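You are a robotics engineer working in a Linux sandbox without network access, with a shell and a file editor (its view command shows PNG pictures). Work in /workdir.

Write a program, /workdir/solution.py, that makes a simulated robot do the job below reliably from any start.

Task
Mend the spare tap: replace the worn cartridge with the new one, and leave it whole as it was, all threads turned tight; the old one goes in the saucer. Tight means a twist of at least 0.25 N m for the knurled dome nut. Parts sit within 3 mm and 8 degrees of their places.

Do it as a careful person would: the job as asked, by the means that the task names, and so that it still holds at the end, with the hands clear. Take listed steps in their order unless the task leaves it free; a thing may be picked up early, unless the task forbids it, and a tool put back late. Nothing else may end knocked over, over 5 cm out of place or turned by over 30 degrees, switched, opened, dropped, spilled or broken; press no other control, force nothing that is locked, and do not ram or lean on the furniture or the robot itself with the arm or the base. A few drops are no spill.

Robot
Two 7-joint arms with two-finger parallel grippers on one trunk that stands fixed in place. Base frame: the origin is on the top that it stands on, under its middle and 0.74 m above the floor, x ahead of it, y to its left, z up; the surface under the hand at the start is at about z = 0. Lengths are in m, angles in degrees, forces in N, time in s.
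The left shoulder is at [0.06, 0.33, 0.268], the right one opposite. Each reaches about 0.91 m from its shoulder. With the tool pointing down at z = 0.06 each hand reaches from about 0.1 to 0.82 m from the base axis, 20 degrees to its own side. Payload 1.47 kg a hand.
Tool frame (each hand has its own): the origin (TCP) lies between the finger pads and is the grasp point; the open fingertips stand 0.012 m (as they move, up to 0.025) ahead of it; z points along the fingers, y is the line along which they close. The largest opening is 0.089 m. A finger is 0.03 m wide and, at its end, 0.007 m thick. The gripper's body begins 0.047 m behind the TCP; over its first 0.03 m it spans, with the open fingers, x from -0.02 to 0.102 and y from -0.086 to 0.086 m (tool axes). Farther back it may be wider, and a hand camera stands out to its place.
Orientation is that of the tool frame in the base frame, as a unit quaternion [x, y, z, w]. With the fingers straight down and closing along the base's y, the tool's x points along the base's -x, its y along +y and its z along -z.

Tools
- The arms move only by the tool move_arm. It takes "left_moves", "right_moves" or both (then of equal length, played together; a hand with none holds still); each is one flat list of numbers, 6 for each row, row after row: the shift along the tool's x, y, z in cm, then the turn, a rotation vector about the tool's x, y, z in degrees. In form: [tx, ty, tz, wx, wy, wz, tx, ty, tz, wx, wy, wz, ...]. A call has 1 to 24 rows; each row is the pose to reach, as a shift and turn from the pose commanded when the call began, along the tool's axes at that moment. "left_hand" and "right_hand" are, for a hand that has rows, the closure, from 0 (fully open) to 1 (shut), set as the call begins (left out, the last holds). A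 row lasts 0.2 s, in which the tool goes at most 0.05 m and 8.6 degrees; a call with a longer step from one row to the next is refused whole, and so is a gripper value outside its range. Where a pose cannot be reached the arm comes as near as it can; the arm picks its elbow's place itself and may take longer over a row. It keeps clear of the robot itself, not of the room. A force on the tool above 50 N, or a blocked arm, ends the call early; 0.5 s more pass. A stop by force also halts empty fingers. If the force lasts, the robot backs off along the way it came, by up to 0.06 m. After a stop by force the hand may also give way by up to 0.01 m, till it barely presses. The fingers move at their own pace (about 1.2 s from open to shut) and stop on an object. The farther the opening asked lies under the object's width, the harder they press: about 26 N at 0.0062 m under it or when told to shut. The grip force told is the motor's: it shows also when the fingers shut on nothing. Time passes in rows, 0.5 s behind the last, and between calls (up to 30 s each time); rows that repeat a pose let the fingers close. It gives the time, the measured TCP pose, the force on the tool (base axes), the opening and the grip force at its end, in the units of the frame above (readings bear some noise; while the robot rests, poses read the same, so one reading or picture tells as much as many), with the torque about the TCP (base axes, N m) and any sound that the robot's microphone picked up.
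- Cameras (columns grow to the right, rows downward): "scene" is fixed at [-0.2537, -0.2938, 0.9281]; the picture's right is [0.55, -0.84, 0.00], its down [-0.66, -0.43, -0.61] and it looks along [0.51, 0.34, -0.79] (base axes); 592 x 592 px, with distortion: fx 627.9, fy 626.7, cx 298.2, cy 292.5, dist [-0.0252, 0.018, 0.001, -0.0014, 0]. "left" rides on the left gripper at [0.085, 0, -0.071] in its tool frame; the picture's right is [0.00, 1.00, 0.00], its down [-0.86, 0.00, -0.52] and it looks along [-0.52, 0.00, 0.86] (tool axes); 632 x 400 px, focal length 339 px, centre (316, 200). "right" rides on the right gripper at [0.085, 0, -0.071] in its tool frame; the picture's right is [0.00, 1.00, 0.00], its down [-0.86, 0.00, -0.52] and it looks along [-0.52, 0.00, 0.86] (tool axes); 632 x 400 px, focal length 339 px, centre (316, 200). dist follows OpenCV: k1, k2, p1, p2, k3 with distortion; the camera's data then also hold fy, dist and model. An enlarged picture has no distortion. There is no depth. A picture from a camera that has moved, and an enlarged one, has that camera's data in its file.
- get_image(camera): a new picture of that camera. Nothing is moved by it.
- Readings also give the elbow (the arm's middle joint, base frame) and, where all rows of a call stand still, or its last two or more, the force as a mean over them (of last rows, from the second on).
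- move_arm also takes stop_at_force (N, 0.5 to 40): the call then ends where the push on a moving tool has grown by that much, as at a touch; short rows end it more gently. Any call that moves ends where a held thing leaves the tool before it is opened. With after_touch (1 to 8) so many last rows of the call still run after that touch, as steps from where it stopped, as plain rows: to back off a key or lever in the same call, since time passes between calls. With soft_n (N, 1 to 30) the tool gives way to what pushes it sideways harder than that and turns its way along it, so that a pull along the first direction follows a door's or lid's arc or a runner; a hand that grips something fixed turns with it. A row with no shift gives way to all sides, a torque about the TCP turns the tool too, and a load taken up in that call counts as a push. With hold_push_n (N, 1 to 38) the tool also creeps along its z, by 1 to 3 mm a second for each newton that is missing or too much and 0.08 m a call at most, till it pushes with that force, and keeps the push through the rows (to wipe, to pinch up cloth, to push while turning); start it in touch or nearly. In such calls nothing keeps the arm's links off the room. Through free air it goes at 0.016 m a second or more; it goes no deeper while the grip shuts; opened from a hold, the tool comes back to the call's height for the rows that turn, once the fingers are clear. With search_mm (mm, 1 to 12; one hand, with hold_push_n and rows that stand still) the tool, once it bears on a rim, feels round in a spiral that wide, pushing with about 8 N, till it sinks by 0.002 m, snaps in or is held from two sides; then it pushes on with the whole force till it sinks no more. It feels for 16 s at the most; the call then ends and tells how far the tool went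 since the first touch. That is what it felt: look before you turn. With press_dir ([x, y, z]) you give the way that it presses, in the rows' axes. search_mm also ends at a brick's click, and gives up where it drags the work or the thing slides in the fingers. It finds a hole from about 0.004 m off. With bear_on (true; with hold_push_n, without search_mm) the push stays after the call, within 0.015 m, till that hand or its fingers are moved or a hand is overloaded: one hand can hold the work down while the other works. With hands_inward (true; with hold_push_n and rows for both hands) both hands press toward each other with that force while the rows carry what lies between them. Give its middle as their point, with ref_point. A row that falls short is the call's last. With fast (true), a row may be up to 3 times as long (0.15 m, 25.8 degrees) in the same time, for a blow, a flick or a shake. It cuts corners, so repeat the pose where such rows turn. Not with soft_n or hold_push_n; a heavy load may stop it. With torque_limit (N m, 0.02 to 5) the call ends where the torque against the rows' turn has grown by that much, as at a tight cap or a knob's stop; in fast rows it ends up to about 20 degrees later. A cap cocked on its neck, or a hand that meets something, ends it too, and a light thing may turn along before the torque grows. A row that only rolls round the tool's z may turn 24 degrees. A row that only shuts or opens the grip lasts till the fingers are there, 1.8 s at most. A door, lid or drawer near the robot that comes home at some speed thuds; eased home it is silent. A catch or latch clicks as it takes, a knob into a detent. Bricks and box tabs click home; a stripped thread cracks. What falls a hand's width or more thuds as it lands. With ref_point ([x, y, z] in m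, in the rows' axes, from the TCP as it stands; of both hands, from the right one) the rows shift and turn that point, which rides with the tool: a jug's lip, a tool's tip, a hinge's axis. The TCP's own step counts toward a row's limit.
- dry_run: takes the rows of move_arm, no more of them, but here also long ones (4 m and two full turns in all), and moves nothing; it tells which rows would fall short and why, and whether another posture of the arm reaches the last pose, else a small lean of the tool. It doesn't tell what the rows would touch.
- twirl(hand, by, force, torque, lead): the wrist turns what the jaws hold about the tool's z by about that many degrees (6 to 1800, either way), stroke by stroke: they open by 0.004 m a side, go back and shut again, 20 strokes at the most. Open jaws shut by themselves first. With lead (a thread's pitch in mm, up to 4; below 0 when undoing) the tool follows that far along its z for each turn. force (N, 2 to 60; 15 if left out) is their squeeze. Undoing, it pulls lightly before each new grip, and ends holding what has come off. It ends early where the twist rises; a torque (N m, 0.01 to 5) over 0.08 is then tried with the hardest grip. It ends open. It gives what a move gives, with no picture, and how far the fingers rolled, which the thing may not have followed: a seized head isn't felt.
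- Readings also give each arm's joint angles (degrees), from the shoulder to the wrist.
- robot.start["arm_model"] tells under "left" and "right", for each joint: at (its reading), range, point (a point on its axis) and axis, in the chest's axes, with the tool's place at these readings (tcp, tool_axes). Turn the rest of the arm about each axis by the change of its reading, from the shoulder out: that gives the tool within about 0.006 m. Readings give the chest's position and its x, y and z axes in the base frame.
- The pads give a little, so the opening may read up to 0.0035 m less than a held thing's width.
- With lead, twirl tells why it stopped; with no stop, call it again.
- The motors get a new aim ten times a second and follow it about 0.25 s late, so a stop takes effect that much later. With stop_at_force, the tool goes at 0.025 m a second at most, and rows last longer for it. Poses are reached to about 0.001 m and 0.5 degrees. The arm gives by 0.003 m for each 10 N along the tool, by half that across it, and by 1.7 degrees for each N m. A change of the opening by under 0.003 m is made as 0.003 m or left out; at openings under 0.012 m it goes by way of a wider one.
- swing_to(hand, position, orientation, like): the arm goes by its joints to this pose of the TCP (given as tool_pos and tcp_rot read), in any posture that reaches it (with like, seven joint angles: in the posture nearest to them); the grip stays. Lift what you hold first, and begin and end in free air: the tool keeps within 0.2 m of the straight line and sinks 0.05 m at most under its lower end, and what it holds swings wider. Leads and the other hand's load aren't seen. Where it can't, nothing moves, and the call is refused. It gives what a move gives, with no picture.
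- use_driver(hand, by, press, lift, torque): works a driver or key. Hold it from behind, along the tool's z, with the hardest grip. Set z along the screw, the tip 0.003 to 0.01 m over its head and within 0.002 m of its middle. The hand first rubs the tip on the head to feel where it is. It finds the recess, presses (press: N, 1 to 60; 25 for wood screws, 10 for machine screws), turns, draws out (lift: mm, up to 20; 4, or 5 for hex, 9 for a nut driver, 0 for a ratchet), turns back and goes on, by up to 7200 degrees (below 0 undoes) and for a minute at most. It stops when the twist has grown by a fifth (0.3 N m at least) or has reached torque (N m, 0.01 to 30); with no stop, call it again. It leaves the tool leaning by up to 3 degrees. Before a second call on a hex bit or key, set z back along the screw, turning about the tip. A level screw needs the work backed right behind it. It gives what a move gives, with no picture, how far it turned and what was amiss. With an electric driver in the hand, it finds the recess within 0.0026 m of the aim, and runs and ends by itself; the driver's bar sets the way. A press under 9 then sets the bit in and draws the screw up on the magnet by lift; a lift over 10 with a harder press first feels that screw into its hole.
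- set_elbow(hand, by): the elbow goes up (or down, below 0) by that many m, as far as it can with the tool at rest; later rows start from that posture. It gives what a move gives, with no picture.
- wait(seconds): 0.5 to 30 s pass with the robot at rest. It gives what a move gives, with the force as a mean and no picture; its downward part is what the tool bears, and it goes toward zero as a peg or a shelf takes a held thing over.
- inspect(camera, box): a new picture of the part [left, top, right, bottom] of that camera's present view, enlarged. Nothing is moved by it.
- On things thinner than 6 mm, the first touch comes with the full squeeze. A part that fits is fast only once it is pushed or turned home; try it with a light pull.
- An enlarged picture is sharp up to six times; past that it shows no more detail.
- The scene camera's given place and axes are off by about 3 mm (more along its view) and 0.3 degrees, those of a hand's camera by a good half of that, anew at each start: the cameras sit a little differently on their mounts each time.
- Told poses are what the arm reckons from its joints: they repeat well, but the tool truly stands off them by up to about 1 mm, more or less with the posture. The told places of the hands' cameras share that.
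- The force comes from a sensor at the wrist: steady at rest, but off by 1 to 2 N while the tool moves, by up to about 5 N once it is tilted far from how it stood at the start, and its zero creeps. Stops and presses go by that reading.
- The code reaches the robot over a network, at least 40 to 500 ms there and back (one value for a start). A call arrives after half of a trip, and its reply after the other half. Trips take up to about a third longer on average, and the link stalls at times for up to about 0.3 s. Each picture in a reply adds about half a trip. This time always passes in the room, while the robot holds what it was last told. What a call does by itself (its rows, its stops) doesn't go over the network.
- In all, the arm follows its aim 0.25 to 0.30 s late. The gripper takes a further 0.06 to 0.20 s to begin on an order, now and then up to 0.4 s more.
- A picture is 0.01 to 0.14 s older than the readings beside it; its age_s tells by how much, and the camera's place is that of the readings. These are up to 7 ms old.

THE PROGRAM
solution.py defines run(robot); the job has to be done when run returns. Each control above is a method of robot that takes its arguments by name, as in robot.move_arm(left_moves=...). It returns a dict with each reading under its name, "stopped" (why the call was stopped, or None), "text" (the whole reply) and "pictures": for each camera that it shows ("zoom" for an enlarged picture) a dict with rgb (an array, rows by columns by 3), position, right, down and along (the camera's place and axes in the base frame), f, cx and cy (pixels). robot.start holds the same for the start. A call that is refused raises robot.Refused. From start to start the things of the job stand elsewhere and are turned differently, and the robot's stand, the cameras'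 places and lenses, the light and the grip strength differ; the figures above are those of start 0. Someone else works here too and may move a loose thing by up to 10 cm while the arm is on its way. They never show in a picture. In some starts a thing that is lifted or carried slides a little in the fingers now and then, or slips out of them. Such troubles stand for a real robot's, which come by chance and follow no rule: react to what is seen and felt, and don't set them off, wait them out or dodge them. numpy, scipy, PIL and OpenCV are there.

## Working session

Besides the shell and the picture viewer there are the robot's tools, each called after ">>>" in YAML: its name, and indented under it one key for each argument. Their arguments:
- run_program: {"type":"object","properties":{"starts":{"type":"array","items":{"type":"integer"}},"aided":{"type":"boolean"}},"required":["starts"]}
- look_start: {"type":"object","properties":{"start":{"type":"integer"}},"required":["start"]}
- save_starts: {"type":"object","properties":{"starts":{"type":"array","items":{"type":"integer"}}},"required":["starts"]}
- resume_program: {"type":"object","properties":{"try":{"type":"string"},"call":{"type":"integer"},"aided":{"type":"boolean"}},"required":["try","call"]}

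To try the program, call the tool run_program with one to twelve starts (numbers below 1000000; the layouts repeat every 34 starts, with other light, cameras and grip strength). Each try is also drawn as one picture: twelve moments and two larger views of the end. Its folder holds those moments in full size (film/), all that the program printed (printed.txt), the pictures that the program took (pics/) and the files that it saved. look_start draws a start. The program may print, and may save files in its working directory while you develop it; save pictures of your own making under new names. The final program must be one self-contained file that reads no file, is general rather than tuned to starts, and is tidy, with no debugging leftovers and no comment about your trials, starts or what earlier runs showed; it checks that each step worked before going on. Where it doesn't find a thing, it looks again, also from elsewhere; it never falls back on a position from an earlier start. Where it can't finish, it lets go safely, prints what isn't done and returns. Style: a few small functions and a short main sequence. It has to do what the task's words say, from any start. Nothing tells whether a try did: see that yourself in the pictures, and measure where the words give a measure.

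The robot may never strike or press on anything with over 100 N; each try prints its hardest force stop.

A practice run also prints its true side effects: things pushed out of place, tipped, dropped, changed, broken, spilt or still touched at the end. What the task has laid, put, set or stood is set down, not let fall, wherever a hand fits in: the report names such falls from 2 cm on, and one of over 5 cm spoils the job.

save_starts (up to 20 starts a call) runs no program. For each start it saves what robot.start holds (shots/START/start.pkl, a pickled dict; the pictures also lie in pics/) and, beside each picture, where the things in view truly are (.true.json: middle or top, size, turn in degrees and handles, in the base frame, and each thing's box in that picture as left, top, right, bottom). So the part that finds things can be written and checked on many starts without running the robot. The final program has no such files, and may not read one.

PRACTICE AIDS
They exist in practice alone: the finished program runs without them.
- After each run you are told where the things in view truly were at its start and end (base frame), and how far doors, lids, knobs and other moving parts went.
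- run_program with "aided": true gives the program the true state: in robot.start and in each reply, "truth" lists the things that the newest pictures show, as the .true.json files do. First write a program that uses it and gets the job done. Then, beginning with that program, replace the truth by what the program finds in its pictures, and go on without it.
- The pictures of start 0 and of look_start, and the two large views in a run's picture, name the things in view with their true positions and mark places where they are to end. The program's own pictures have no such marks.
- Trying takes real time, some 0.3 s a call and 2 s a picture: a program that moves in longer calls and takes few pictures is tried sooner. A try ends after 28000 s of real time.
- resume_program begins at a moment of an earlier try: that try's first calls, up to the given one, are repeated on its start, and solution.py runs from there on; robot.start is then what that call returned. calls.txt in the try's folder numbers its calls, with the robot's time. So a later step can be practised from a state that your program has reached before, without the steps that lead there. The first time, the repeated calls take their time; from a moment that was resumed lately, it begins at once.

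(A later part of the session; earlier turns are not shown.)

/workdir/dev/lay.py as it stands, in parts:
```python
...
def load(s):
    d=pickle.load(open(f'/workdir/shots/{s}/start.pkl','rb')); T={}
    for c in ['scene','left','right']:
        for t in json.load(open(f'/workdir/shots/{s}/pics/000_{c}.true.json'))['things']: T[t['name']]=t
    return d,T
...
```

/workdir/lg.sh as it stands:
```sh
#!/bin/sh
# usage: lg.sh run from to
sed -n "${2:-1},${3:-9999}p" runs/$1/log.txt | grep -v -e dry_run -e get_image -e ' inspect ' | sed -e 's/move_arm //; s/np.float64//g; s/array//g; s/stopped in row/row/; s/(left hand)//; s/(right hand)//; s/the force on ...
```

```bash
cd /workdir && python3 - <<'E'
import pickle,numpy as np
d=pickle.load(open('runs/017_start136/log.pkl','rb'))
last=None
for i,e in enumerate(d['log'],1):
    for t in e.get('truth') or []:
        if t['name']=='leaflet' and t['centre']!=last: last=t['centre']; print(i,e['tag'],last,t['yaw'])
E
grep -n "##\|LOST" runs/017_start136/log.txt | grep -v "lift\|carry" | head -40; ./lg.sh 017_start136 160 420 170
```

```text
1 survey: [0.439, 0.171, 0.133] -95.0
229 carry_over: [0.458, 0.166, 0.133] -100.0
1:## survey:
22:## calibrate:
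43:## take_off_handle:
44:## take_hold:handle
61:## put_aside:
76:## take_off_nut:
77:## take_hold:nut
127:## put_aside:
139:## scrap_worn:
140:## take_hold:worn cartridge
169:## fit_new:
170:## take_hold:new cartridge
190:## insert:
202:## screw_on_nut:
203:## take_hold:nut
266:## fit_handle:
267:## take_hold:handle
286:## trouble handle
287:## trouble handle
298:LOST handle {'name': 'tap handle', 'centre': [0.34, 0.46, 0.021], 'size': [0.112, 0.042, 0.042], 'yaw': 91.0, 'tilt': 0, 'foot_top_z': [0.0, 0.042]}
299:## fit_handle:
300:## take_hold:handle
321:## insert:
 in hand worn cartridge true-believed (tool axes, mm) [ 0.4 -0.2 0.1] yaw -0.0 tilt 1
 measured saucer left (([ 0.1905, -0.2088]), (0.0)) true (([ 0.19, -0.21, 0. ]), (0.0))
115 222.9 l {'saf': 6} p [ 0.1893 -0.2065 0.0845] yaw 0.0 F [-0.1 0. -0.5] Tz 0.0 o 0.01 g 27.9 q [ 76 26 1 108 -1 47 77] 
116 225.4 l {'saf': 3} p [ 0.189 -0.2067 0.0772] yaw 0.0 F [ 0.2 -0.6 0. ] Tz 0.0 o 0.01 g 27.6 q [ 76 26 1 108 -1 46 77] STOP row 8 : 
117 226.9 l {'h 0.68} p [ 0.189 -0.2067 0.0772] yaw 0.0 F [ 0.2 -0.1 -0.1] Tz 0.01 o 0.0281 g 0.0 q [ 76 26 1 108 -1 46 77] 
118 229.0 l p [ 0.1888 -0.2069 0.1621] yaw 0.0 F [ 0.2 -0.1 -0.5] Tz 0.0 o 0.0281 g 0.1 q [ 75 19 2 104 -1 57 77] 
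## fit_new:
## take_hold:new cartridge
119 230.3 l {'h 0.68} p [ 0.1888 -0.2064 0.1624] yaw 0.0 F [ 0.4 -0.1 -0.3] Tz 0.01 o 0.0281 g 0.1 q [ 75 19 2 104 -1 57 77] 
 route left 1 legs; room [[0.06, 0.062], [0.072, 0.052]] 0.1 s
120 233.7 swing_to l p [ 0.2368 -0.0605 0.1583] yaw -83.9 F [ 0.1 -0.2 -0.4] Tz 0.01 o 0.0281 g 0.0 q [ 67 -3 -1 132 0 50 -18] 
 measured new cartridge left (([ 0.2368, -0.0634]), (6.0)) true (([ 0.2365, -0.0642, 0. ]), (6.0))
124 236.9 l p [ 0.2364 -0.0628 0.1226] yaw -83.8 F [ 0. -0.2 0. ] Tz 0.01 o 0.0281 g 0.0 q [ 66 1 -1 134 0 44 -18] 
125 239.9 l {'saf': 8} p [ 0.2364 -0.0632 0.0724] yaw -83.8 F [0.2 0.1 0.1] Tz 0.0 o 0.0281 g 0.1 q [ 66 8 0 136 0 36 -18] 
126 241.8 l {'h 1.0} p [ 0.2363 -0.0633 0.0736] yaw -83.8 F [0.2 0.1 0. ] Tz 0.0 o 0.01 g 27.7 q [ 66 8 0 136 0 36 -18] 
 in hand new cartridge true-believed (tool axes, mm) [0.8 0.4 0. ] yaw 0.0 tilt 0
## lift:
128 244.9 l {'saf': 20} p [ 0.2366 -0.0638 0.1037] yaw -83.8 F [ 0.1 0.1 -0.6] Tz 0.0 o 0.01 g 27.6 q [ 66 4 0 135 0 41 -18] 
 in hand new cartridge true-believed (tool axes, mm) [1.2 0.8 0.1] yaw 0.0 tilt 0
130 247.2 l p [ 0.2364 -0.0634 0.1588] yaw -83.8 F [ 0.3 -0.2 -0.5] Tz 0.0 o 0.01 g 28.0 q [ 65 -2 1 132 0 50 -18] 
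 in hand new cartridge true-believed (tool axes, mm) [1.6 0.6 0.2] yaw 0.0 tilt 0
## insert:
## carry_over:
 route left 1 legs; room [[0.062, 0.053], [0.052, 0.025]] 0.1 s
132 252.4 swing_to l p [0.1705 0.0796 0.256 ] yaw 90.2 F [ 0.5 -0.2 -0.5] Tz 0.0 o 0.01 g 28.0 q [ 59 -41 6 147 4 74 152] 
 in hand new cartridge true-believed (tool axes, mm) [1.4 0.9 0.4] yaw -0.0 tilt 0
135 256.4 l {'saf': 6} p [0.1704 0.0796 0.2057] yaw 90.0 F [ 0.2 0. -0.3] Tz 0.0 o 0.01 g 28.2 q [ 58 -39 7 154 5 65 152] 
136 259.5 l {'saf': 3} p [0.1705 0.0789 0.1936] yaw 90.0 F [ 0.5 -1.6 -0.7] Tz 0.01 o 0.01 g 27.6 q [ 58 -39 8 156 5 63 151] STOP row 10 : 
137 266.2 l {'hold_push_n': 10, 'search_mm': 4, 'press_dir': [-0.0, 0.0028288486545963794, 0.9999959987996401]} p [0.1687 0.0783 0.1708] yaw 91.3 F [0.9 0.2 1.1] Tz 0.0 o
138 267.7 l {'h 0.68} p [0.1686 0.0782 0.1707] yaw 91.3 F [0.4 0.2 0. ] Tz 0.0 o 0.0281 g 0.1 q [ 57 -37 10 159 6 58 153] 
139 269.8 l p [0.1685 0.0784 0.2556] yaw 91.3 F [ 0.4 -0.2 -0.4] Tz 0.0 o 0.0281 g 0.1 q [ 57 -42 8 147 5 74 153] 
## screw_on_nut:
## take_hold:nut
140 271.5 l {'h 0.22} p [0.1685 0.0782 0.2555] yaw 91.3 F [ 0.5 -0.2 -0.5] Tz 0.01 o 0.0692 g 0.0 q [ 57 -42 8 147 5 74 153] 
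 route left 1 legs; room [[0.053, 0.05], [0.024, 0.061]] 0.1 s
141 274.2 swing_to l p [-0.0005 -0.1705 0.1074] yaw 45.1 F [ 0.8 -0.4 0. ] Tz 0.02 o 0.0692 g 0.0 q [ 88 16 10 118 -3 46 144] 
 measured nut left (([-0.0005, -0.1697]), (180.0)) true (([ 0. , -0.171, 0. ]), (0.0))
145 277.3 l p [-0.0007 -0.1699 0.0729] yaw 45.1 F [0.7 0.1 0.2] Tz 0.01 o 0.0692 g 0.1 q [ 88 19 9 120 -4 41 145] 
146 280.4 l {'saf': 8} p [-0.0008 -0.1698 0.023 ] yaw 45.1 F [ 0.4 -0.1 0. ] Tz 0.01 o 0.0692 g 0.1 q [ 88 26 8 121 -6 34 146] 
147 282.8 l {'h 1.0} p [-0.0005 -0.1702 0.0231] yaw 45.1 F [0.6 0. 0.4] Tz 0.01 o 0.0508 g 27.2 q [ 88 26 8 121 -6 34 146] 
 in hand nut true-believed (tool axes, mm) [ 0.2 0.5 -0. ] yaw -180.0 tilt 0
## lift:
149 286.1 l {'saf': 20} p [-0.0003 -0.1697 0.0535] yaw 45.1 F [ 0.2 0. -0.9] Tz 0.0 o 0.0508 g 27.8 q [ 88 22 9 120 -5 38 146] 
 in hand nut true-believed (tool axes, mm) [-0.3 0.7 0.4] yaw -180.0 tilt 0
151 288.4 l p [-0.0005 -0.17 0.1081] yaw 45.1 F [ 0. 0. -0.8] Tz 0.01 o 0.0508 g 27.4 q [ 87 16 10 119 -4 46 144] 
 in hand nut true-believed (tool axes, mm) [ 0. 0.7 -0. ] yaw -180.0 tilt 0
## carry_over:
 route left 1 legs; room [[0.052, 0.054], [0.071, 0.023]] 0.1 s
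153 291.5 swing_to l p [0.17 0.0795 0.2222] yaw 45.1 F [ 0.5 -0.2 -0.5] Tz 0.02 o 0.0508 g 27.5 q [ 60 -40 5 152 4 68 108] 
 in hand nut true-believed (tool axes, mm) [-0.8 0.7 0.1] yaw -180.0 tilt 0
156 296.0 l {'saf': 6} p [0.1696 0.0796 0.1653] yaw 45.1 F [ 0.3 -0.2 -0.5] Tz 0.01 o 0.0508 g 27.5 q [ 60 -36 7 159 5 57 107] 
157 300.4 l {'saf': 3} p [0.1702 0.0796 0.1417] yaw 45.1 F [-0.1 0.6 0. ] Tz 0.01 o 0.0508 g 27.8 q [ 59 -34 7 162 5 52 107] STOP row 17 : 
158 302.0 l {'h 0.26} p [0.1702 0.0796 0.1416] yaw 45.1 F [ 0.4 -0.1 0.1] Tz 0.01 o 0.0644 g 0.0 q [ 59 -34 7 162 5 52 107] 
159 303.1 l p [0.1703 0.0797 0.1414] yaw 60.3 F [ 0.6 -0.2 -0.2] Tz 0.01 o 0.0644 g 0.2 q [ 56 -34 11 162 8 52 120] 
160 304.3 l p [0.1703 0.0797 0.1414] yaw 60.2 F [0.6 0. 0. ] Tz 0.01 o 0.0644 g 0.0 q [ 56 -34 11 162 8 52 120] 
161 306.7 l {'h 1.0} p [0.17 0.0794 0.1414] yaw 60.2 F [0.5 0.2 0.4] Tz 0.0 o 0.052 g 27.4 q [ 56 -34 11 162 8 52 120] 
162 310.1 l {'hold_push_n': 4, 'torque_limit': 0.2} p [0.1704 0.0798 0.1404] yaw -180.0 F [3.3 2.4 2.6] Tz 0.06 o 0.052 g 27.3 q [ 97 -39 -32 162 -24 55 -95] 
163 312.1 l {'h 0.26} p [0.1704 0.0798 0.1403] yaw -180.0 F [ 0.5 -0.3 -0.2] Tz 0.02 o 0.0653 g 0.0 q [ 97 -39 -32 162 -24 55 -95] 
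164 314.9 l p [0.1695 0.0796 0.1393] yaw 35.3 F [ 0.5 -0.1 -0.2] Tz 0.0 o 0.0653 g 0.0 q [ 54 -34 13 162 9 52 94] 
165 316.1 l p [0.1696 0.0796 0.1394] yaw 35.0 F [0.4 0.1 0. ] Tz 0.0 o 0.0653 g 0.0 q [ 54 -34 12 162 9 52 94] 
166 317.4 l p [0.1697 0.0795 0.1402] yaw 35.0 F [0.1 0.1 0.2] Tz 0.0 o 0.0653 g 0.2 q [ 54 -34 12 162 9 52 94] 
167 319.9 l {'h 1.0} p [0.1698 0.0793 0.1402] yaw 35.0 F [ 0.5 -0.6 0. ] Tz -0.01 o 0.0517 g 27.4 q [ 54 -34 13 162 9 52 94] 
168 323.3 l {'hold_push_n': 4, 'torque_limit': 0.2} p [0.1704 0.0797 0.1391] yaw 155.0 F [2.9 1.9 2.8] Tz 0.03 o 0.0517 g 27.6 q [ 96 -38 -31 162 -23 54 -120] 
169 325.3 l {'h 0.26} p [0.1704 0.0797 0.1391] yaw 154.6 F [ 0.3 0. -0.1] Tz 0.01 o 0.0648 g 0.1 q [ 96 -38 -31 162 -23 55 -121] 
170 328.3 l p [0.1696 0.0796 0.1382] yaw 35.5 F [ 0.6 -0.1 -0.2] Tz 0.0 o 0.0648 g 0.1 q [ 49 -34 18 162 13 52 91] 
171 329.5 l p [0.1695 0.0797 0.138 ] yaw 35.2 F [ 0.5 0.3 -0.1] Tz 0.01 o 0.0648 g 0.1 q [ 49 -34 18 162 13 52 91] 
172 330.7 l p [0.1697 0.0788 0.1392] yaw 35.2 F [ 0.4 0.1 -0.1] Tz 0.01 o 0.0648 g 0.0 q [ 49 -35 18 162 13 52 91] 
173 333.2 l {'h 1.0} p [0.1694 0.0793 0.139 ] yaw 35.2 F [-3.3 -0.7 0.1] Tz 0.03 o 0.0512 g 27.6 q [ 49 -35 18 162 13 52 91] 
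174 336.6 l {'hold_push_n': 4, 'torque_limit': 0.2} p [0.1704 0.0796 0.1376] yaw 155.0 F [0.7 3.2 4.8] Tz 0.02 o 0.0512 g 26.9 q [ 92 -37 -26 162 -20 53 -123] 
175 338.6 l {'h 0.26} p [0.1704 0.0797 0.1375] yaw 155.0 F [0.4 0. 0. ] Tz 0.01 o 0.0644 g 0.1 q [ 92 -37 -26 162 -20 53 -123] 
176 341.8 l p [0.1699 0.0795 0.1358] yaw 40.1 F [ 0.2 0. -0.3] Tz 0.0 o 0.0644 g 0.1 q [ 43 -36 24 163 18 52 93] 
177 343.0 l p [0.1701 0.0794 0.1359] yaw 39.9 F [ 0.4 -0.1 -0.1] Tz 0.01 o 0.0644 g 0.1 q [ 43 -35 24 162 18 52 92] 
178 344.2 l p [0.1694 0.0803 0.138 ] yaw 40.3 F [ 0.6 0. -0.1] Tz 0.0 o 0.0644 g 0.1 q [ 43 -36 24 162 18 53 93] 
179 346.6 l {'h 1.0} p [0.1699 0.0796 0.1381] yaw 40.5 F [0.5 0.5 1.3] Tz -0.02 o 0.0517 g 27.6 q [ 43 -36 24 162 18 53 93] 
180 350.0 l {'hold_push_n': 4, 'torque_limit': 0.2} p [0.17 0.0797 0.137 ] yaw 159.9 F [0.2 0. 2.1] Tz -0.02 o 0.0517 g 27.2 q [ 87 -35 -22 162 -16 52 -121] 
181 351.3 l {'h 0.26} p [0.17 0.0797 0.1356] yaw 160.3 F [ 0.5 -0.1 0.1] Tz 0.0 o 0.0648 g 0.0 q [ 87 -35 -22 162 -16 52 -121] 
182 354.4 l p [0.1697 0.0798 0.1357] yaw 40.6 F [0.3 0.2 0.1] Tz 0.01 o 0.0648 g 0.0 q [ 40 -37 28 162 21 53 91] 
183 355.6 l p [0.1698 0.0799 0.1356] yaw 40.3 F [ 0.2 -0.2 0.2] Tz 0.01 o 0.0648 g 0.2 q [ 40 -37 28 162 20 53 90] 
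184 356.8 l p [0.1697 0.0801 0.1376] yaw 39.6 F [0.5 0. 0.2] Tz 0.01 o 0.0648 g 0.0 q [ 40 -37 28 162 20 53 90] 
185 359.2 l {'h 1.0} p [0.17 0.0798 0.1379] yaw 39.8 F [-0.5 1.9 0.9] Tz 0.0 o 0.052 g 27.2 q [ 40 -37 28 162 20 53 90] 
186 361.9 l {'hold_push_n': 4, 'torque_limit': 0.2} p [0.1701 0.08 0.1369] yaw -96.0 F [1.9 1.4 0.2] Tz -0.14 o 0.0512 g 25.5 q [ 64 -33 2 162 1 51 -31] STOP row 7 : the 
187 363.6 l p [0.1702 0.08 0.1369] yaw -98.2 F [-0.7 3.2 0. ] Tz 0.16 o 0.0512 g 25.3 q [ 65 -33 1 162 1 51 -33] 
188 365.1 l p [0.1702 0.0801 0.1369] yaw -100.9 F [-1. 3.1 -0.1] Tz 0.34 o 0.0512 g 25.2 q [ 65 -33 1 163 1 51 -35] 
189 366.7 l p [0.1701 0.0797 0.1369] yaw -103.9 F [-1.2 1.7 0. ] Tz 0.4 o 0.0508 g 25.4 q [ 66 -33 0 163 0 50 -38] 
190 368.3 l p [0.1701 0.0797 0.1369] yaw -106.5 F [0. 0. 0.2] Tz 0.58 o 0.0512 g 25.4 q [ 66 -33 0 163 0 50 -40] 
191 369.8 l {'h 0.22} p [0.1701 0.0796 0.1369] yaw -107.6 F [ 0.6 0.1 -0.1] Tz 0.01 o 0.0683 g 0.1 q [ 67 -33 0 163 0 50 -41] 
192 371.9 l p [0.1701 0.0798 0.223 ] yaw -107.1 F [ 0.3 0.1 -0.4] Tz 0.01 o 0.0683 g 0.1 q [ 66 -41 0 152 0 68 -41] 
## fit_handle:
## take_hold:handle
193 373.5 l {'h 0.32} p [0.1701 0.0798 0.2226] yaw -107.1 F [ 0.2 -0.1 -0.2] Tz 0.01 o 0.0597 g 0.1 q [ 66 -40 0 152 0 68 -41] 
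 route left 3 legs; room [[0.054, 0.06], [0.026, 0.035]] 1.4 s
194 376.6 swing_to l p [0.2774 0.0983 0.335 ] yaw -104.1 F [ 0.3 -0.2 0.2] Tz 0.01 o 0.0597 g 0.1 q [ 44 -31 2 128 1 83 -58] 
195 379.4 swing_to l p [0.2738 0.5402 0.3468] yaw -90.2 F [ 0.8 -0.1 -0.2] Tz 0.0 o 0.0597 g 0.1 q [ -29 -36 -11 128 -6 87 -128] 
196 381.4 swing_to l p [0.3401 0.4899 0.1087] yaw -90.2 F [ 0.6 -0.2 -0.1] Tz 0.0 o 0.0597 g 0.1 q [ -27 -17 -3 156 -1 41 -119] 
 measured handle left (([0.3391, 0.4929]), (-90.0)) true (([0.339, 0.492, 0. ]), (-90.0))
200 384.7 l p [0.339 0.4932 0.074 ] yaw -90.2 F [0.6 0.3 0.2] Tz 0.0 o 0.0597 g 0.1 q [ -27 -11 -4 158 -1 33 -120] 
201 387.7 l {'saf': 8} p [0.3391 0.4932 0.0242] yaw -90.2 F [ 0.7 -0.1 0.1] Tz 0.01 o 0.0597 g 0.0 q [ -26 0 -4 159 0 22 -120] 
202 390.1 l {'h 1.0} p [0.3391 0.4932 0.0243] yaw -90.2 F [0.6 0.1 0.3] Tz 0.01 o 0.0423 g 27.8 q [ -26 0 -4 159 0 22 -120] 
 in hand handle true-believed (tool axes, mm) [0.9 0.1 0. ] yaw 0.0 tilt 0
## lift:
204 393.2 l {'saf': 20} p [0.3388 0.4927 0.0545] yaw -90.2 F [ 0.3 0.3 -0.3] Tz 0.01 o 0.0219 g 0.9 q [ -26 -7 -4 159 -1 28 -120] STOP row 8 : the held thing left the too
 in hand handle true-believed (tool axes, mm) [-2.5 -0.5 30.2] yaw 1.0 tilt 0
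## trouble handle
## trouble handle
206 395.6 l {'h 0.64} p [0.339 0.4928 0.0545] yaw -90.2 F [ 0.5 0.1 -0.2] Tz 0.01 o 0.032 g 0.1 q [ -26 -7 -4 159 -1 28 -120] 
207 397.4 l p [0.3388 0.4923 0.1149] yaw -90.2 F [ 0.4 0. -0.2] Tz 0.01 o 0.032 g 0.0 q [ -26 -18 -4 156 -2 42 -119] 
208 wait lost handle 
 route left 2 legs; room [[0.06, 0.062], [0.047, 0.05]] 0.1 s
211 403.1 swing_to l p [0.3949 0.2359 0.342 ] yaw -133.4 F [-0.4 0.6 0.2] Tz 0.03 o 0.032 g 0.2 q [ 15 -15 -6 113 10 95 -125] 
212 405.7 swing_to l p [0.2363 0.0497 0.4153] yaw -179.8 F [0.1 0.2 1.8] Tz 0.01 o 0.032 g 0.0 q [ 42 -9 -1 98 22 115 -134] 
LOST handle {'name': 'tap handle', 'centre': [0.34, 0.46, 0.021], 'size': [0.112, 0.042, 0.042], 'yaw': 91.0, 'tilt': 0, 'foot_top_z': [0.0, 0.042]}
## fit_handle:
## take_hold:handle
215 409.2 l {'h 0.32} p [0.2363 0.0497 0.4153] yaw -179.8 F [0.1 0.7 2. ] Tz 0.05 o 0.06 g 0.0 q [ 42 -9 -1 98 22 115 -134] 
 route left 2 legs; room [[0.062, 0.06], [0.05, 0.046]] 0.1 s
216 411.2 swing_to l p [0.4005 0.3022 0.3365] yaw -129.8 F [0. 0.3 0.3] Tz 0.01 o 0.06 g 0.0 q [ 21 -16 -19 113 4 95 -127] 
217 413.6 swing_to l p [0.3396 0.4948 0.1094] yaw -89.2 F [0.6 0. 0.3] Tz 0.0 o 0.06 g 0.1 q [ -8 -18 -23 156 -11 42 -112] 
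 measured handle left (([0.3393, 0.4957]), (-88.4)) true (([0.3394, 0.495 , 0. ]), (-89.0))
221 416.9 l p [0.3387 0.496 0.0738] yaw -88.5 F [0.5 0.2 0.1] Tz 0.01 o 0.06 g 0.0 q [ -7 -12 -25 158 -9 34 -113] 
222 419.9 l {'saf': 8} p [0.3393 0.4967 0.0242] yaw -88.5 F [ 0.6 -0.2 0.4] Tz 0.0 o 0.06 g 0.1 q [ -5 0 -26 159 -1 22 -119] 
223 422.2 l {'h 1.0} p [0.3387 0.4963 0.0245] yaw -88.5 F [0. 0.3 0.3] Tz -0.01 o 0.0423 g 27.6 q [ -5 0 -26 159 -1 21 -119] 
 in hand handle true-believed (tool axes, mm) [ 0.7 1.5 -0. ] yaw 0.4 tilt 0
## lift:
225 425.5 l {'saf': 20} p [0.3386 0.4959 0.0542] yaw -88.5 F [ 0.3 0.1 -1.5] Tz 0.0 o 0.0423 g 27.1 q [ -6 -8 -26 158 -7 29 -114] 
 in hand handle true-believed (tool axes, mm) [ 1.3 1.5 -0.3] yaw 0.4 tilt 0
227 427.6 l p [0.338 0.4967 0.1094] yaw -88.5 F [ 0.3 0.1 -1.4] Tz 0.0 o 0.0423 g 26.9 q [ -8 -18 -24 156 -11 42 -111] 
 in hand handle true-believed (tool axes, mm) [ 1.1 0.9 -0.1] yaw 0.4 tilt 0
## insert:
## carry_over:
 route left 2 legs; room [[0.06, 0.053], [0.046, 0.025]] 0.4 s
229 434.2 swing_to l p [0.3162 0.169 0.1491] yaw 71.9 F [ 0.6 -0.1 -1.1] Tz 0.0 o 0.0423 g 27.7 q [ 48 -28 -16 156 -9 51 111] 
230 436.4 swing_to l p [0.1703 0.0791 0.2544] yaw 89.8 F [ 0.9 0. -1.5] Tz 0.0 o 0.0423 g 27.9 q [ 65 -41 1 147 1 74 155] 
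 in hand handle true-believed (tool axes, mm) [1.3 1.3 4.9] yaw 0.0 tilt 2
233 441.0 l {'saf': 6} p [0.1707 0.0793 0.1928] yaw 89.8 F [ 0.6 -0.2 -1. ] Tz 0.01 o 0.0423 g 27.2 q [ 64 -38 2 156 2 62 155] 
234 443.6 l {'saf': 3} p [0.1702 0.0785 0.1844] yaw 90.0 F [ 0.6 -1.3 -1.6] Tz 0.0 o 0.0423 g 27.5 q [ 65 -38 2 157 1 61 155] STOP row 9 : 
235 459.5 l {'hold_push_n': 10, 'search_mm': 4, 'press_dir': [0.0028288486545963794, -0.0, 0.9999959987996401]} p [0.1699 0.078 0.1703] yaw 91.8 F [1.7 0.3 0.5] Tz -0.01 
236 461.1 l {'h 0.32} p [0.1698 0.078 0.1702] yaw 91.8 F [ 0.9 -0.1 -0.5] Tz 0.01 o 0.06 g 0.0 q [ 62 -36 5 158 3 58 156] 
237 463.1 l p [0.1699 0.078 0.2554] yaw 91.8 F [ 1. -0.4 -0.1] Tz 0.02 o 0.06 g 0.0 q [ 62 -40 4 146 2 74 156] 
238 465.2 l {'h 1.0} p [0.1699 0.0779 0.2551] yaw 91.8 F [ 0.8 -0.1 -0.3] Tz 0.01 o 0.0 g 22.9 q [ 62 -40 4 146 2 74 156] 
239 468.3 l {'saf': 6} p [0.1705 0.0793 0.2035] yaw 90.2 F [0.8 0.3 0. ] Tz 0.0 o 0.0 g 22.7 q [ 61 -39 5 155 3 64 154] 
240 470.2 l {'saf': 4} p [0.1703 0.0789 0.1971] yaw 89.7 F [0.2 0.3 1. ] Tz 0.01 o 0.0 g 22.7 q [ 62 -39 4 156 3 63 154] STOP row 5 : 
241 472.8 l {'hold_push_n': 26} p [0.171 0.0785 0.1959] yaw 89.7 F [-4.5 11.9 25.7] Tz -0.01 o 0.0 g 21.9 q [ 62 -39 4 156 3 63 154] heard: snap
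242 474.4 l p [0.1703 0.0801 0.2413] yaw 90.2 F [ 0.8 -0.1 -0.6] Tz 0.01 o 0.0 g 22.0 q [ 61 -41 4 150 3 71 153] 
243 476.2 l p [0.1703 0.0799 0.3212] yaw 90.2 F [ 1. -0.1 -0.2] Tz 0.0 o 0.0 g 22.8 q [ 61 -41 4 136 3 84 153] 
```

```bash
cd /workdir && grep -n "FAILED\|REFUSED\|trouble\|LOST\|## [fst][a-z_]*:$" runs/017_start137/log.txt | sed 's/  */ /g' | cut -c1-190 | awk 'NR<=22 || NR%8==0'; echo; grep -n "FAILED\|REFUSED\|trouble\|LOST\|## [fst][a-z_]*:$" runs/017_start172/log.txt | sed 's/  */ /g' | cut -c1-190
```

```text
1:## survey:
43:## take_off_handle:
64: route FAILED left [ 63. -41. 2. 148. 2. 74. -26.] [-28. -19. -3. 158. -1. 41. 15.] [[0.053, 0.06], [0.025, 0.065]] 2.3 s
65: route FAILED left [ 63. -41. 2. 148. 2. 74. -26.] [-29. -19. -1. 158. -1. 41. 60.] [[0.053, 0.06], [0.025, 0.03]] 2.1 s
66: route FAILED left [ 63. -41. 2. 148. 2. 74. -26.] [-22. -19. -9. 158. -5. 42. -27.] [[0.053, 0.06], [0.025, 0.061]] 2.0 s
67: route FAILED left [ 63. -41. 2. 148. 2. 74. -26.] [-30. -19. -1. 158. -0. 41. -30.] [[0.053, 0.06], [0.025, 0.061]] 1.9 s
68: route FAILED left [ 63. -41. 2. 148. 2. 74. -26.] [-31. -19. 0. 158. 0. 41. 14.] [[0.053, 0.06], [0.025, 0.063]] 2.1 s
69: route FAILED left [ 63. -41. 2. 148. 2. 74. -26.] [-30. -19. -0. 158. -0. 41. 59.] [[0.053, 0.06], [0.025, 0.03]] 2.0 s
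72:## trouble the left arm cannot get there
74: route FAILED left [ 63. -41. 2. 148. 2. 74. -26.] [-28. -11. -0. 150. 0. 41. 16.] [[0.053, 0.061], [0.025, 0.058]] 1.9 s
75: route FAILED left [ 63. -41. 2. 148. 2. 74. -26.] [-27. -11. -2. 150. -0. 41. -28.] [[0.053, 0.061], [0.025, 0.058]] 2.0 s
76: route FAILED left [ 63. -41. 2. 148. 2. 74. -26.] [-30. -11. 2. 150. 1. 41. 61.] [[0.053, 0.061], [0.025, 0.034]] 2.2 s
77: route FAILED left [ 63. -41. 2. 148. 2. 74. -26.] [-28. -11. -1. 150. 0. 41. 16.] [[0.053, 0.061], [0.025, 0.058]] 2.0 s
78: route FAILED left [ 63. -41. 2. 148. 2. 74. -26.] [-30. -11. 1. 150. 0. 41. -29.] [[0.053, 0.061], [0.025, 0.058]] 1.9 s
90:## take_off_nut:
93: route FAILED left [-25. -11. -4. 150. -1. 40. 62.] [ 79. -41. -11. 152. -8. 68. 28.] [[0.061, 0.053], [0.058, 0.032]] 1.9 s
94: route FAILED left [-25. -11. -4. 150. -1. 40. 62.] [ 80. -41. -12. 152. -8. 68. -16.] [[0.061, 0.053], [0.058, 0.032]] 1.9 s
95: route FAILED left [-25. -11. -4. 150. -1. 40. 62.] [ 67. -40. -0. 152. -0. 68. 66.] [[0.061, 0.054], [0.058, 0.026]] 1.7 s
96: route FAILED left [-25. -11. -4. 150. -1. 40. 62.] [ 78. -41. -10. 152. -7. 68. -17.] [[0.061, 0.053], [0.058, 0.032]] 1.9 s
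97: route FAILED left [-25. -11. -4. 150. -1. 40. 62.] [ 80. -41. -12. 152. -8. 68. 29.] [[0.061, 0.053], [0.058, 0.032]] 1.9 s
98: route FAILED left [-25. -11. -4. 150. -1. 40. 62.] [ 79. -41. -11. 152. -8. 68. 119.] [[0.061, 0.053], [0.058, 0.032]] 1.9 s
99:## trouble the left arm cannot get there
103:## take_off_nut:
221:## fit_new:
326:## trouble the left arm cannot get there
338:## fit_handle:
350: route FAILED left [ 55. -41. 8. 142. 6. 80. -39.] [ -23. -11. -5. 150. -2. 41. -118.] [[0.053, 0.061], [0.044, 0.035]] 1.9 s

1:## survey:
45:## take_off_handle:
66: route FAILED right [ 57. 10. 22. 102. -4. 69. -9.] [ 31. -7. 1. 146. 0. 41. 32.] [[0.055, 0.062], [0.057, 0.05]] 1.4 s
67: route FAILED right [ 57. 10. 22. 102. -4. 69. -9.] [ 31. -7. 0. 146. 0. 41. 77.] [[0.055, 0.062], [0.057, 0.064]] 1.9 s
68: route FAILED right [ 57. 10. 22. 102. -4. 69. -9.] [ 32. -6. -0. 146. -0. 41. -103.] [[0.055, 0.062], [0.057, 0.045]] 2.2 s
69: route FAILED right [ 57. 10. 22. 102. -4. 69. -9.] [ 32. -7. -0. 146. -0. 41. 32.] [[0.055, 0.062], [0.057, 0.05]] 1.6 s
81:## take_off_nut:
84: route FAILED right [ 25. -7. 7. 146. 1. 41. 76.] [ 65. 10. 14. 106. -3. 64. -10.] [[0.062, 0.051], [0.06, 0.054]] 1.9 s
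85: route FAILED right [ 25. -7. 7. 146. 1. 41. 76.] [ 68. 10. 10. 106. -2. 64. 35.] [[0.062, 0.061], [0.06, 0.054]] 1.4 s
86: route FAILED right [ 25. -7. 7. 146. 1. 41. 76.] [ 67. 10. 12. 106. -2. 64. 125.] [[0.062, 0.061], [0.06, 0.054]] 1.5 s
87: route FAILED right [ 25. -7. 7. 146. 1. 41. 76.] [ 67. 10. 12. 106. -2. 64. -10.] [[0.062, 0.051], [0.06, 0.054]] 1.7 s
88: route FAILED right [ 25. -7. 7. 146. 1. 41. 76.] [ 66. 10. 12. 106. -2. 64. 35.] [[0.062, 0.061], [0.06, 0.054]] 1.4 s
89: route FAILED right [ 25. -7. 7. 146. 1. 41. 76.] [ 67. 10. 12. 106. -2. 64. 125.] [[0.062, 0.061], [0.06, 0.054]] 1.3 s
90:## trouble the right arm cannot get there
91:## trouble the right arm cannot get there
94:## take_off_nut:
156:## scrap_worn:
186:## fit_new:
221:## trouble the new cartridge does not go in
222:## trouble the new cartridge does not go in
236:## fit_new:
254:## trouble new cartridge
255:## trouble new cartridge
266:LOST new cartridge {'name': 'new cartridge', 'centre': [0.247, 0.03, 0.033], 'size': [0.035, 0.038, 0.065], 'yaw': -135.0, 'tilt': 0, 'foot_top_z': [0.0, 0.065]}
267:## fit_new:
295:## trouble new cartridge
296:## trouble new cartridge
297:## trouble new cartridge
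307:LOST new cartridge {'name': 'new cartridge', 'centre': [0.257, 0.093, 0.019], 'size': [0.035, 0.038, 0.065], 'yaw': -146.0, 'tilt': 90, 'foot_top_z': [-0.006, 0.044]}
361: search(arm, trouble.args[0])
```

```bash
cd /workdir && ./lg.sh 017_start172 186 310 190 | grep -v "^## \(lift\|carry\)"; grep -n "new cart" runs/017_start172/log.txt | head -3
```

```text
## fit_new:
## take_hold:new cartridge
125 203.1 r {'h 0.68} p [ 0.19 -0.1096 0.1622] yaw 45.0 F [-0.2 -0.2 0.2] Tz 0.03 o 0.0281 g 0.1 q [ 33 -45 26 162 20 61 -3] 
 route right 2 legs; room [[0.052, 0.052], [0.034, 0.023]] 0.4 s
126 206.4 swing_to r p [ 0.2724 -0.0227 0.2417] yaw -36.4 F [-0.4 -0.3 0.1] Tz 0.02 o 0.0281 g 0.0 q [ 49 -19 6 134 2 65 90] 
127 208.6 swing_to r p [ 0.0745 -0.0815 0.1582] yaw -73.7 F [-0.3 -0.2 0.2] Tz 0.03 o 0.0281 g 0.1 q [ 81 -43 6 164 5 58 156] 
 measured new cartridge right (([ 0.0737, -0.0782]), (-72.0)) true (([ 0.0745, -0.0776, 0. ]), (-72.0))
131 210.2 r p [ 0.0733 -0.0785 0.1227] yaw -72.0 F [-0.2 -0.3 0.3] Tz 0.02 o 0.0281 g 0.1 q [ 81 -37 7 167 6 50 155] 
132 212.9 r {'saf': 8} p [ 0.0742 -0.0783 0.0732] yaw -72.0 F [-0.3 -0.2 0.3] Tz 0.02 o 0.0281 g 0.0 q [ 80 -27 8 171 7 36 154] 
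133 214.4 r {'h 1.0} p [ 0.0742 -0.0782 0.0733] yaw -72.0 F [-0.2 -0.2 0.3] Tz 0.03 o 0.01 g 25.7 q [ 80 -27 8 171 7 36 154] 
 in hand new cartridge true-believed (tool axes, mm) [-0.6 -0.1 -0. ] yaw 0.0 tilt 0
135 216.8 r {'saf': 20} p [ 0.074 -0.0781 0.1036] yaw -72.0 F [-0.4 -0.4 -0.3] Tz 0.03 o 0.01 g 25.4 q [ 81 -34 7 169 6 45 155] 
 in hand new cartridge true-believed (tool axes, mm) [-0.5 -0.2 -0.7] yaw 0.0 tilt 0
137 218.3 r p [ 0.0743 -0.0786 0.1586] yaw -72.0 F [-0.2 -0.1 -0.1] Tz 0.02 o 0.01 g 25.6 q [ 81 -42 6 164 4 58 155] 
 in hand new cartridge true-believed (tool axes, mm) [ 0.2 -0.7 -0.7] yaw 0.0 tilt 0
## insert:
 route right 3 legs; room [[0.035, 0.062], [0.024, 0.047]] 2.1 s
139 222.2 swing_to r p [ 0.2964 -0.0992 0.1846] yaw -72.3 F [-0.4 -0.3 -0.1] Tz 0.01 o 0.01 g 25.8 q [ 62 -25 -17 148 -9 57 124] 
140 224.1 swing_to r p [ 0.2136 -0.0212 0.222 ] yaw -48.3 F [-0.2 -0.6 -0.4] Tz 0.03 o 0.01 g 26.0 q [ 68 -24 -4 141 -2 63 114] 
141 229.2 swing_to r p [0.1703 0.179 0.2555] yaw 179.9 F [-0.3 -0.4 -0.3] Tz 0.03 o 0.01 g 26.6 q [ 67 9 12 102 -2 69 -101] 
 in hand new cartridge true-believed (tool axes, mm) [-0. -0.6 3.2] yaw 0.1 tilt 0
144 232.9 r {'saf': 6} p [0.1692 0.1793 0.2063] yaw 179.8 F [-0.3 -0.2 -0.2] Tz 0.02 o 0.01 g 25.9 q [ 66 11 12 108 -2 62 -100] 
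145 238.4 r {'saf': 3} p [0.1697 0.1797 0.1737] yaw 179.8 F [-0.2 0. 0.7] Tz 0.03 o 0.01 g 25.7 q [ 66 13 12 110 -3 57 -100] STOP row 24 : 
146 246.5 r {'hold_push_n': 10, 'search_mm': 4, 'press_dir': [-0.0020119718323943466, -0.0059959160571752, 0.9999800002799962]} p [0.1708 0.1773 0.1743] yaw -179.1 F [-0.5 1.4 0.3] Tz 0.02 o
147 250.6 r p [0.1697 0.1797 0.2551] yaw 179.9 F [-0.2 -0.5 -0.2] Tz 0.02 o 0.01 g 26.0 q [ 64 9 14 101 -2 70 -100] 
## trouble the new cartridge does not go in
## trouble the new cartridge does not go in
148 252.8 r {'saf': 20} p [0.1692 0.1799 0.2946] yaw 179.9 F [-0.4 -0.4 -0.2] Tz 0.01 o 0.01 g 26.1 q [ 64 9 15 96 -2 76 -100] 
## put_aside:
 spots [([0.25, 0.03], 0.154), ([0.32, -0.26], 0.153), ([0.35, -0.29], 0.15), ([0.33, -0.33], 0.146), ([0.38, -0.32], 0.146), ([0.42, -0.32], 0.144), ([0.3, -0.3], 0.136), ([0.31, -0.22], 0.
 route right 1 legs; room [[0.062, 0.062], [0.086, 0.05]] 0.1 s
149 255.0 swing_to r p [0.2498 0.0292 0.1583] yaw 134.8 F [-0.3 -0.5 -0.2] Tz 0.02 o 0.01 g 25.7 q [ 55 -7 7 137 1 50 -74] 
 in hand new cartridge true-believed (tool axes, mm) [-0.2 -0.4 4. ] yaw 0.2 tilt 1
152 259.1 r {'saf': 6} p [0.2496 0.0296 0.0817] yaw 135.0 F [-0.4 -0.4 -0.1] Tz 0.02 o 0.01 g 25.3 q [ 54 2 8 141 0 36 -72] 
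153 260.8 r {'saf': 3} p [0.2498 0.03 0.0767] yaw 135.0 F [-0.4 -0.2 0.7] Tz 0.03 o 0.01 g 25.7 q [ 54 3 8 141 -1 35 -72] STOP row 6 : 
154 262.1 r {'h 0.68} p [0.2498 0.03 0.0766] yaw 135.0 F [-0.5 -0.3 0.4] Tz 0.03 o 0.0281 g 0.1 q [ 54 3 8 141 -1 35 -72] 
155 263.8 r p [0.2495 0.0294 0.1615] yaw 135.0 F [-0.4 -0.3 0.3] Tz 0.02 o 0.0281 g 0.0 q [ 54 -7 8 136 1 51 -74] 
## fit_new:
## take_hold:new cartridge
156 264.7 r {'h 0.68} p [0.2496 0.0296 0.1614] yaw 135.0 F [-0.5 -0.4 0.2] Tz 0.02 o 0.0281 g 0.0 q [ 54 -7 8 136 1 51 -74] 
 route right 1 legs; room [[0.062, 0.062], [0.05, 0.05]] 0.1 s
157 265.9 swing_to r p [0.2505 0.0302 0.1585] yaw 134.9 F [-0.3 -0.3 0.3] Tz 0.03 o 0.0281 g 0.0 q [ 61 -7 1 136 0 50 -73] 
 measured new cartridge right (([0.2491, 0.0297]), (134.0)) true (([0.2501, 0.0309, 0. ]), (135.0))
161 267.6 r p [0.249 0.0292 0.1228] yaw 133.9 F [-0.4 -0.6 0.5] Tz 0.02 o 0.0281 g 0.1 q [ 60 -3 2 139 0 44 -72] 
162 270.3 r {'saf': 8} p [0.2494 0.0296 0.073 ] yaw 134.0 F [-0.6 -0.6 0.3] Tz 0.03 o 0.0281 g 0.1 q [ 60 4 2 141 0 35 -72] 
163 271.8 r {'h 1.0} p [0.2495 0.0297 0.0732] yaw 134.0 F [-0.5 -0.5 0.6] Tz 0.03 o 0.01 g 25.3 q [ 60 4 2 141 0 35 -72] 
 in hand new cartridge true-believed (tool axes, mm) [0.3 0.1 0. ] yaw 0.0 tilt 0
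165 274.1 r {'saf': 20} p [0.2495 0.0299 0.1031] yaw 134.0 F [-0.6 -0.4 0.1] Tz 0.03 o 0.0 g 20.5 q [ 60 0 2 140 0 40 -72] STOP row 8 : the held thing left the tool; the commanded pose is no
 in hand new cartridge true-believed (tool axes, mm) [ 0. -1.4 29.9] yaw 1.0 tilt 0
## trouble new cartridge
## trouble new cartridge
167 275.8 r {'h 0.66} p [0.2495 0.0299 0.1031] yaw 134.0 F [-0.4 -0.5 -0.1] Tz 0.03 o 0.03 g 0.1 q [ 60 0 2 140 0 40 -72] 
168 277.1 r p [0.2491 0.0294 0.1625] yaw 134.0 F [-0.5 -0.3 0.1] Tz 0.02 o 0.03 g 0.0 q [ 59 -7 3 136 1 51 -72] 
169 wait lost new cartridge 
 route right 2 legs; room [[0.062, 0.062], [0.05, 0.087]] 0.1 s
172 281.0 swing_to r p [0.2324 0.0611 0.3257] yaw 161.2 F [-0.6 -0.8 0.2] Tz 0.0 o 0.03 g 0.0 q [ 57 -1 -1 102 18 92 -109] 
173 282.2 swing_to r p [0.2364 0.05 0.4156] yaw -180.0 F [-0.5 -0.4 0.2] Tz 0.0 o 0.03 g 0.1 q [ 53 5 -3 83 25 112 -125] 
LOST new cartridge {'name': 'new cartridge', 'centre': [0.247, 0.03, 0.033], 'size': [0.035, 0.038, 0.065], 'yaw': -135.0, 'tilt': 0, 'foot_top_z': [0.0, 0.065]}
## fit_new:
## take_hold:new cartridge
176 284.0 r {'h 0.68} p [0.2366 0.0502 0.4152] yaw 180.0 F [-0.5 -0.3 0. ] Tz 0.01 o 0.0268 g 0.1 q [ 53 5 -3 83 25 112 -125] 
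 route right 2 legs; room [[0.062, 0.062], [0.087, 0.052]] 0.1 s
177 286.0 swing_to r p [0.2093 0.0379 0.2481] yaw 148.7 F [-0.4 -0.4 0.2] Tz 0.01 o 0.0268 g 0.0 q [ 56 -9 4 123 13 74 -93] 
178 287.3 swing_to r p [0.2482 0.0295 0.1582] yaw 135.0 F [-0.3 -0.4 0.2] Tz 0.02 o 0.0268 g 0.0 q [ 62 -7 0 137 0 50 -73] 
 measured new cartridge right (([0.2473, 0.028 ]), (134.0)) true (([0.2481, 0.0289, 0. ]), (135.0))
182 289.0 r p [0.2473 0.0279 0.1226] yaw 134.2 F [-0.3 -0.7 0.3] Tz 0.02 o 0.0268 g 0.1 q [ 62 -3 1 140 0 44 -72] 
183 291.7 r {'saf': 8} p [0.2468 0.028 0.0731] yaw 134.3 F [-0.2 -0.4 0.3] Tz 0.02 o 0.0268 g 0.2 q [ 61 3 1 142 0 35 -72] 
184 292.9 r {'h 1.0} p [0.2468 0.028 0.0733] yaw 134.0 F [-0.3 -0.7 0.3] Tz 0.02 o 0.01 g 26.4 q [ 61 3 1 142 0 35 -71] 
 in hand new cartridge true-believed (tool axes, mm) [ 0.1 -0.3 -0. ] yaw 0.0 tilt 0
186 295.4 r {'saf': 20} p [0.2472 0.0278 0.1037] yaw 134.0 F [-0.3 -0.5 -0.4] Tz 0.02 o 0.01 g 25.9 q [ 61 -1 2 141 0 40 -72] 
 in hand new cartridge true-believed (tool axes, mm) [ 0.5 -0.4 0.4] yaw 0.0 tilt 0
188 296.9 r p [0.247 0.0275 0.1589] yaw 134.0 F [-0.2 -0.3 -0.2] Tz 0.02 o 0.01 g 26.0 q [ 60 -7 2 137 0 50 -72] 
 in hand new cartridge true-believed (tool axes, mm) [ 0.5 -0. -0.4] yaw 0.0 tilt 0
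## insert:
 route right 1 legs; room [[0.062, 0.062], [0.052, 0.047]] 0.1 s
190 298.7 swing_to r p [0.1902 0.1532 0.2359] yaw 170.8 F [-1.3 -0.1 1.5] Tz -0.01 o 0.0 g 20.8 q [ 58 6 18 109 -3 66 -94] STOP stopped : the held thing left the tool; the commanded pose is 
 in hand new cartridge true-believed (tool axes, mm) [-72.9 -49. 169.9] yaw -46.8 tilt 90
## trouble new cartridge
## trouble new cartridge
## trouble new cartridge
192 300.4 r {'h 0.66} p [0.1919 0.1516 0.2346] yaw 170.4 F [-0.3 -0.4 0.2] Tz 0.03 o 0.03 g 0.2 q [ 58 6 17 109 -3 66 -93] 
193 301.7 r p [0.1929 0.1502 0.2942] yaw 169.9 F [ 0.1 -0.5 0.7] Tz 0.02 o 0.03 g 0.1 q [ 58 4 18 102 -2 75 -94] 
194 wait lost new cartridge 
 route right 1 legs; room [[0.062, 0.062], [0.086, 0.087]] 0.1 s
197 305.5 swing_to r p [0.2363 0.0501 0.4158] yaw 179.9 F [-0.5 -0.2 0.4] Tz 0.03 o 0.03 g 0.0 q [ 42 4 9 83 24 111 -124] 
LOST new cartridge {'name': 'new cartridge', 'centre': [0.257, 0.093, 0.019], 'size': [0.035, 0.038, 0.065], 'yaw': -146.0, 'tilt': 90, 'foot_top_z': [-0.006, 0.044]}
Traceback (most recent call last):
 File "solution.py", line 784, in carry_over
 return places[arm.approach([place @ arm.grip for place in places], PARTS[arm.holds].width + 0.018, like=like)]
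19:   measured new cartridge right (array([ 0.0748, -0.0809]), np.float64(-74.0)) true (array([ 0.0745, -0.0776,  0.    ]), np.float64(-72.0))
187:## take_hold:new cartridge
192:128 dry_run  take_hold:new cartridge every row is in reach
```

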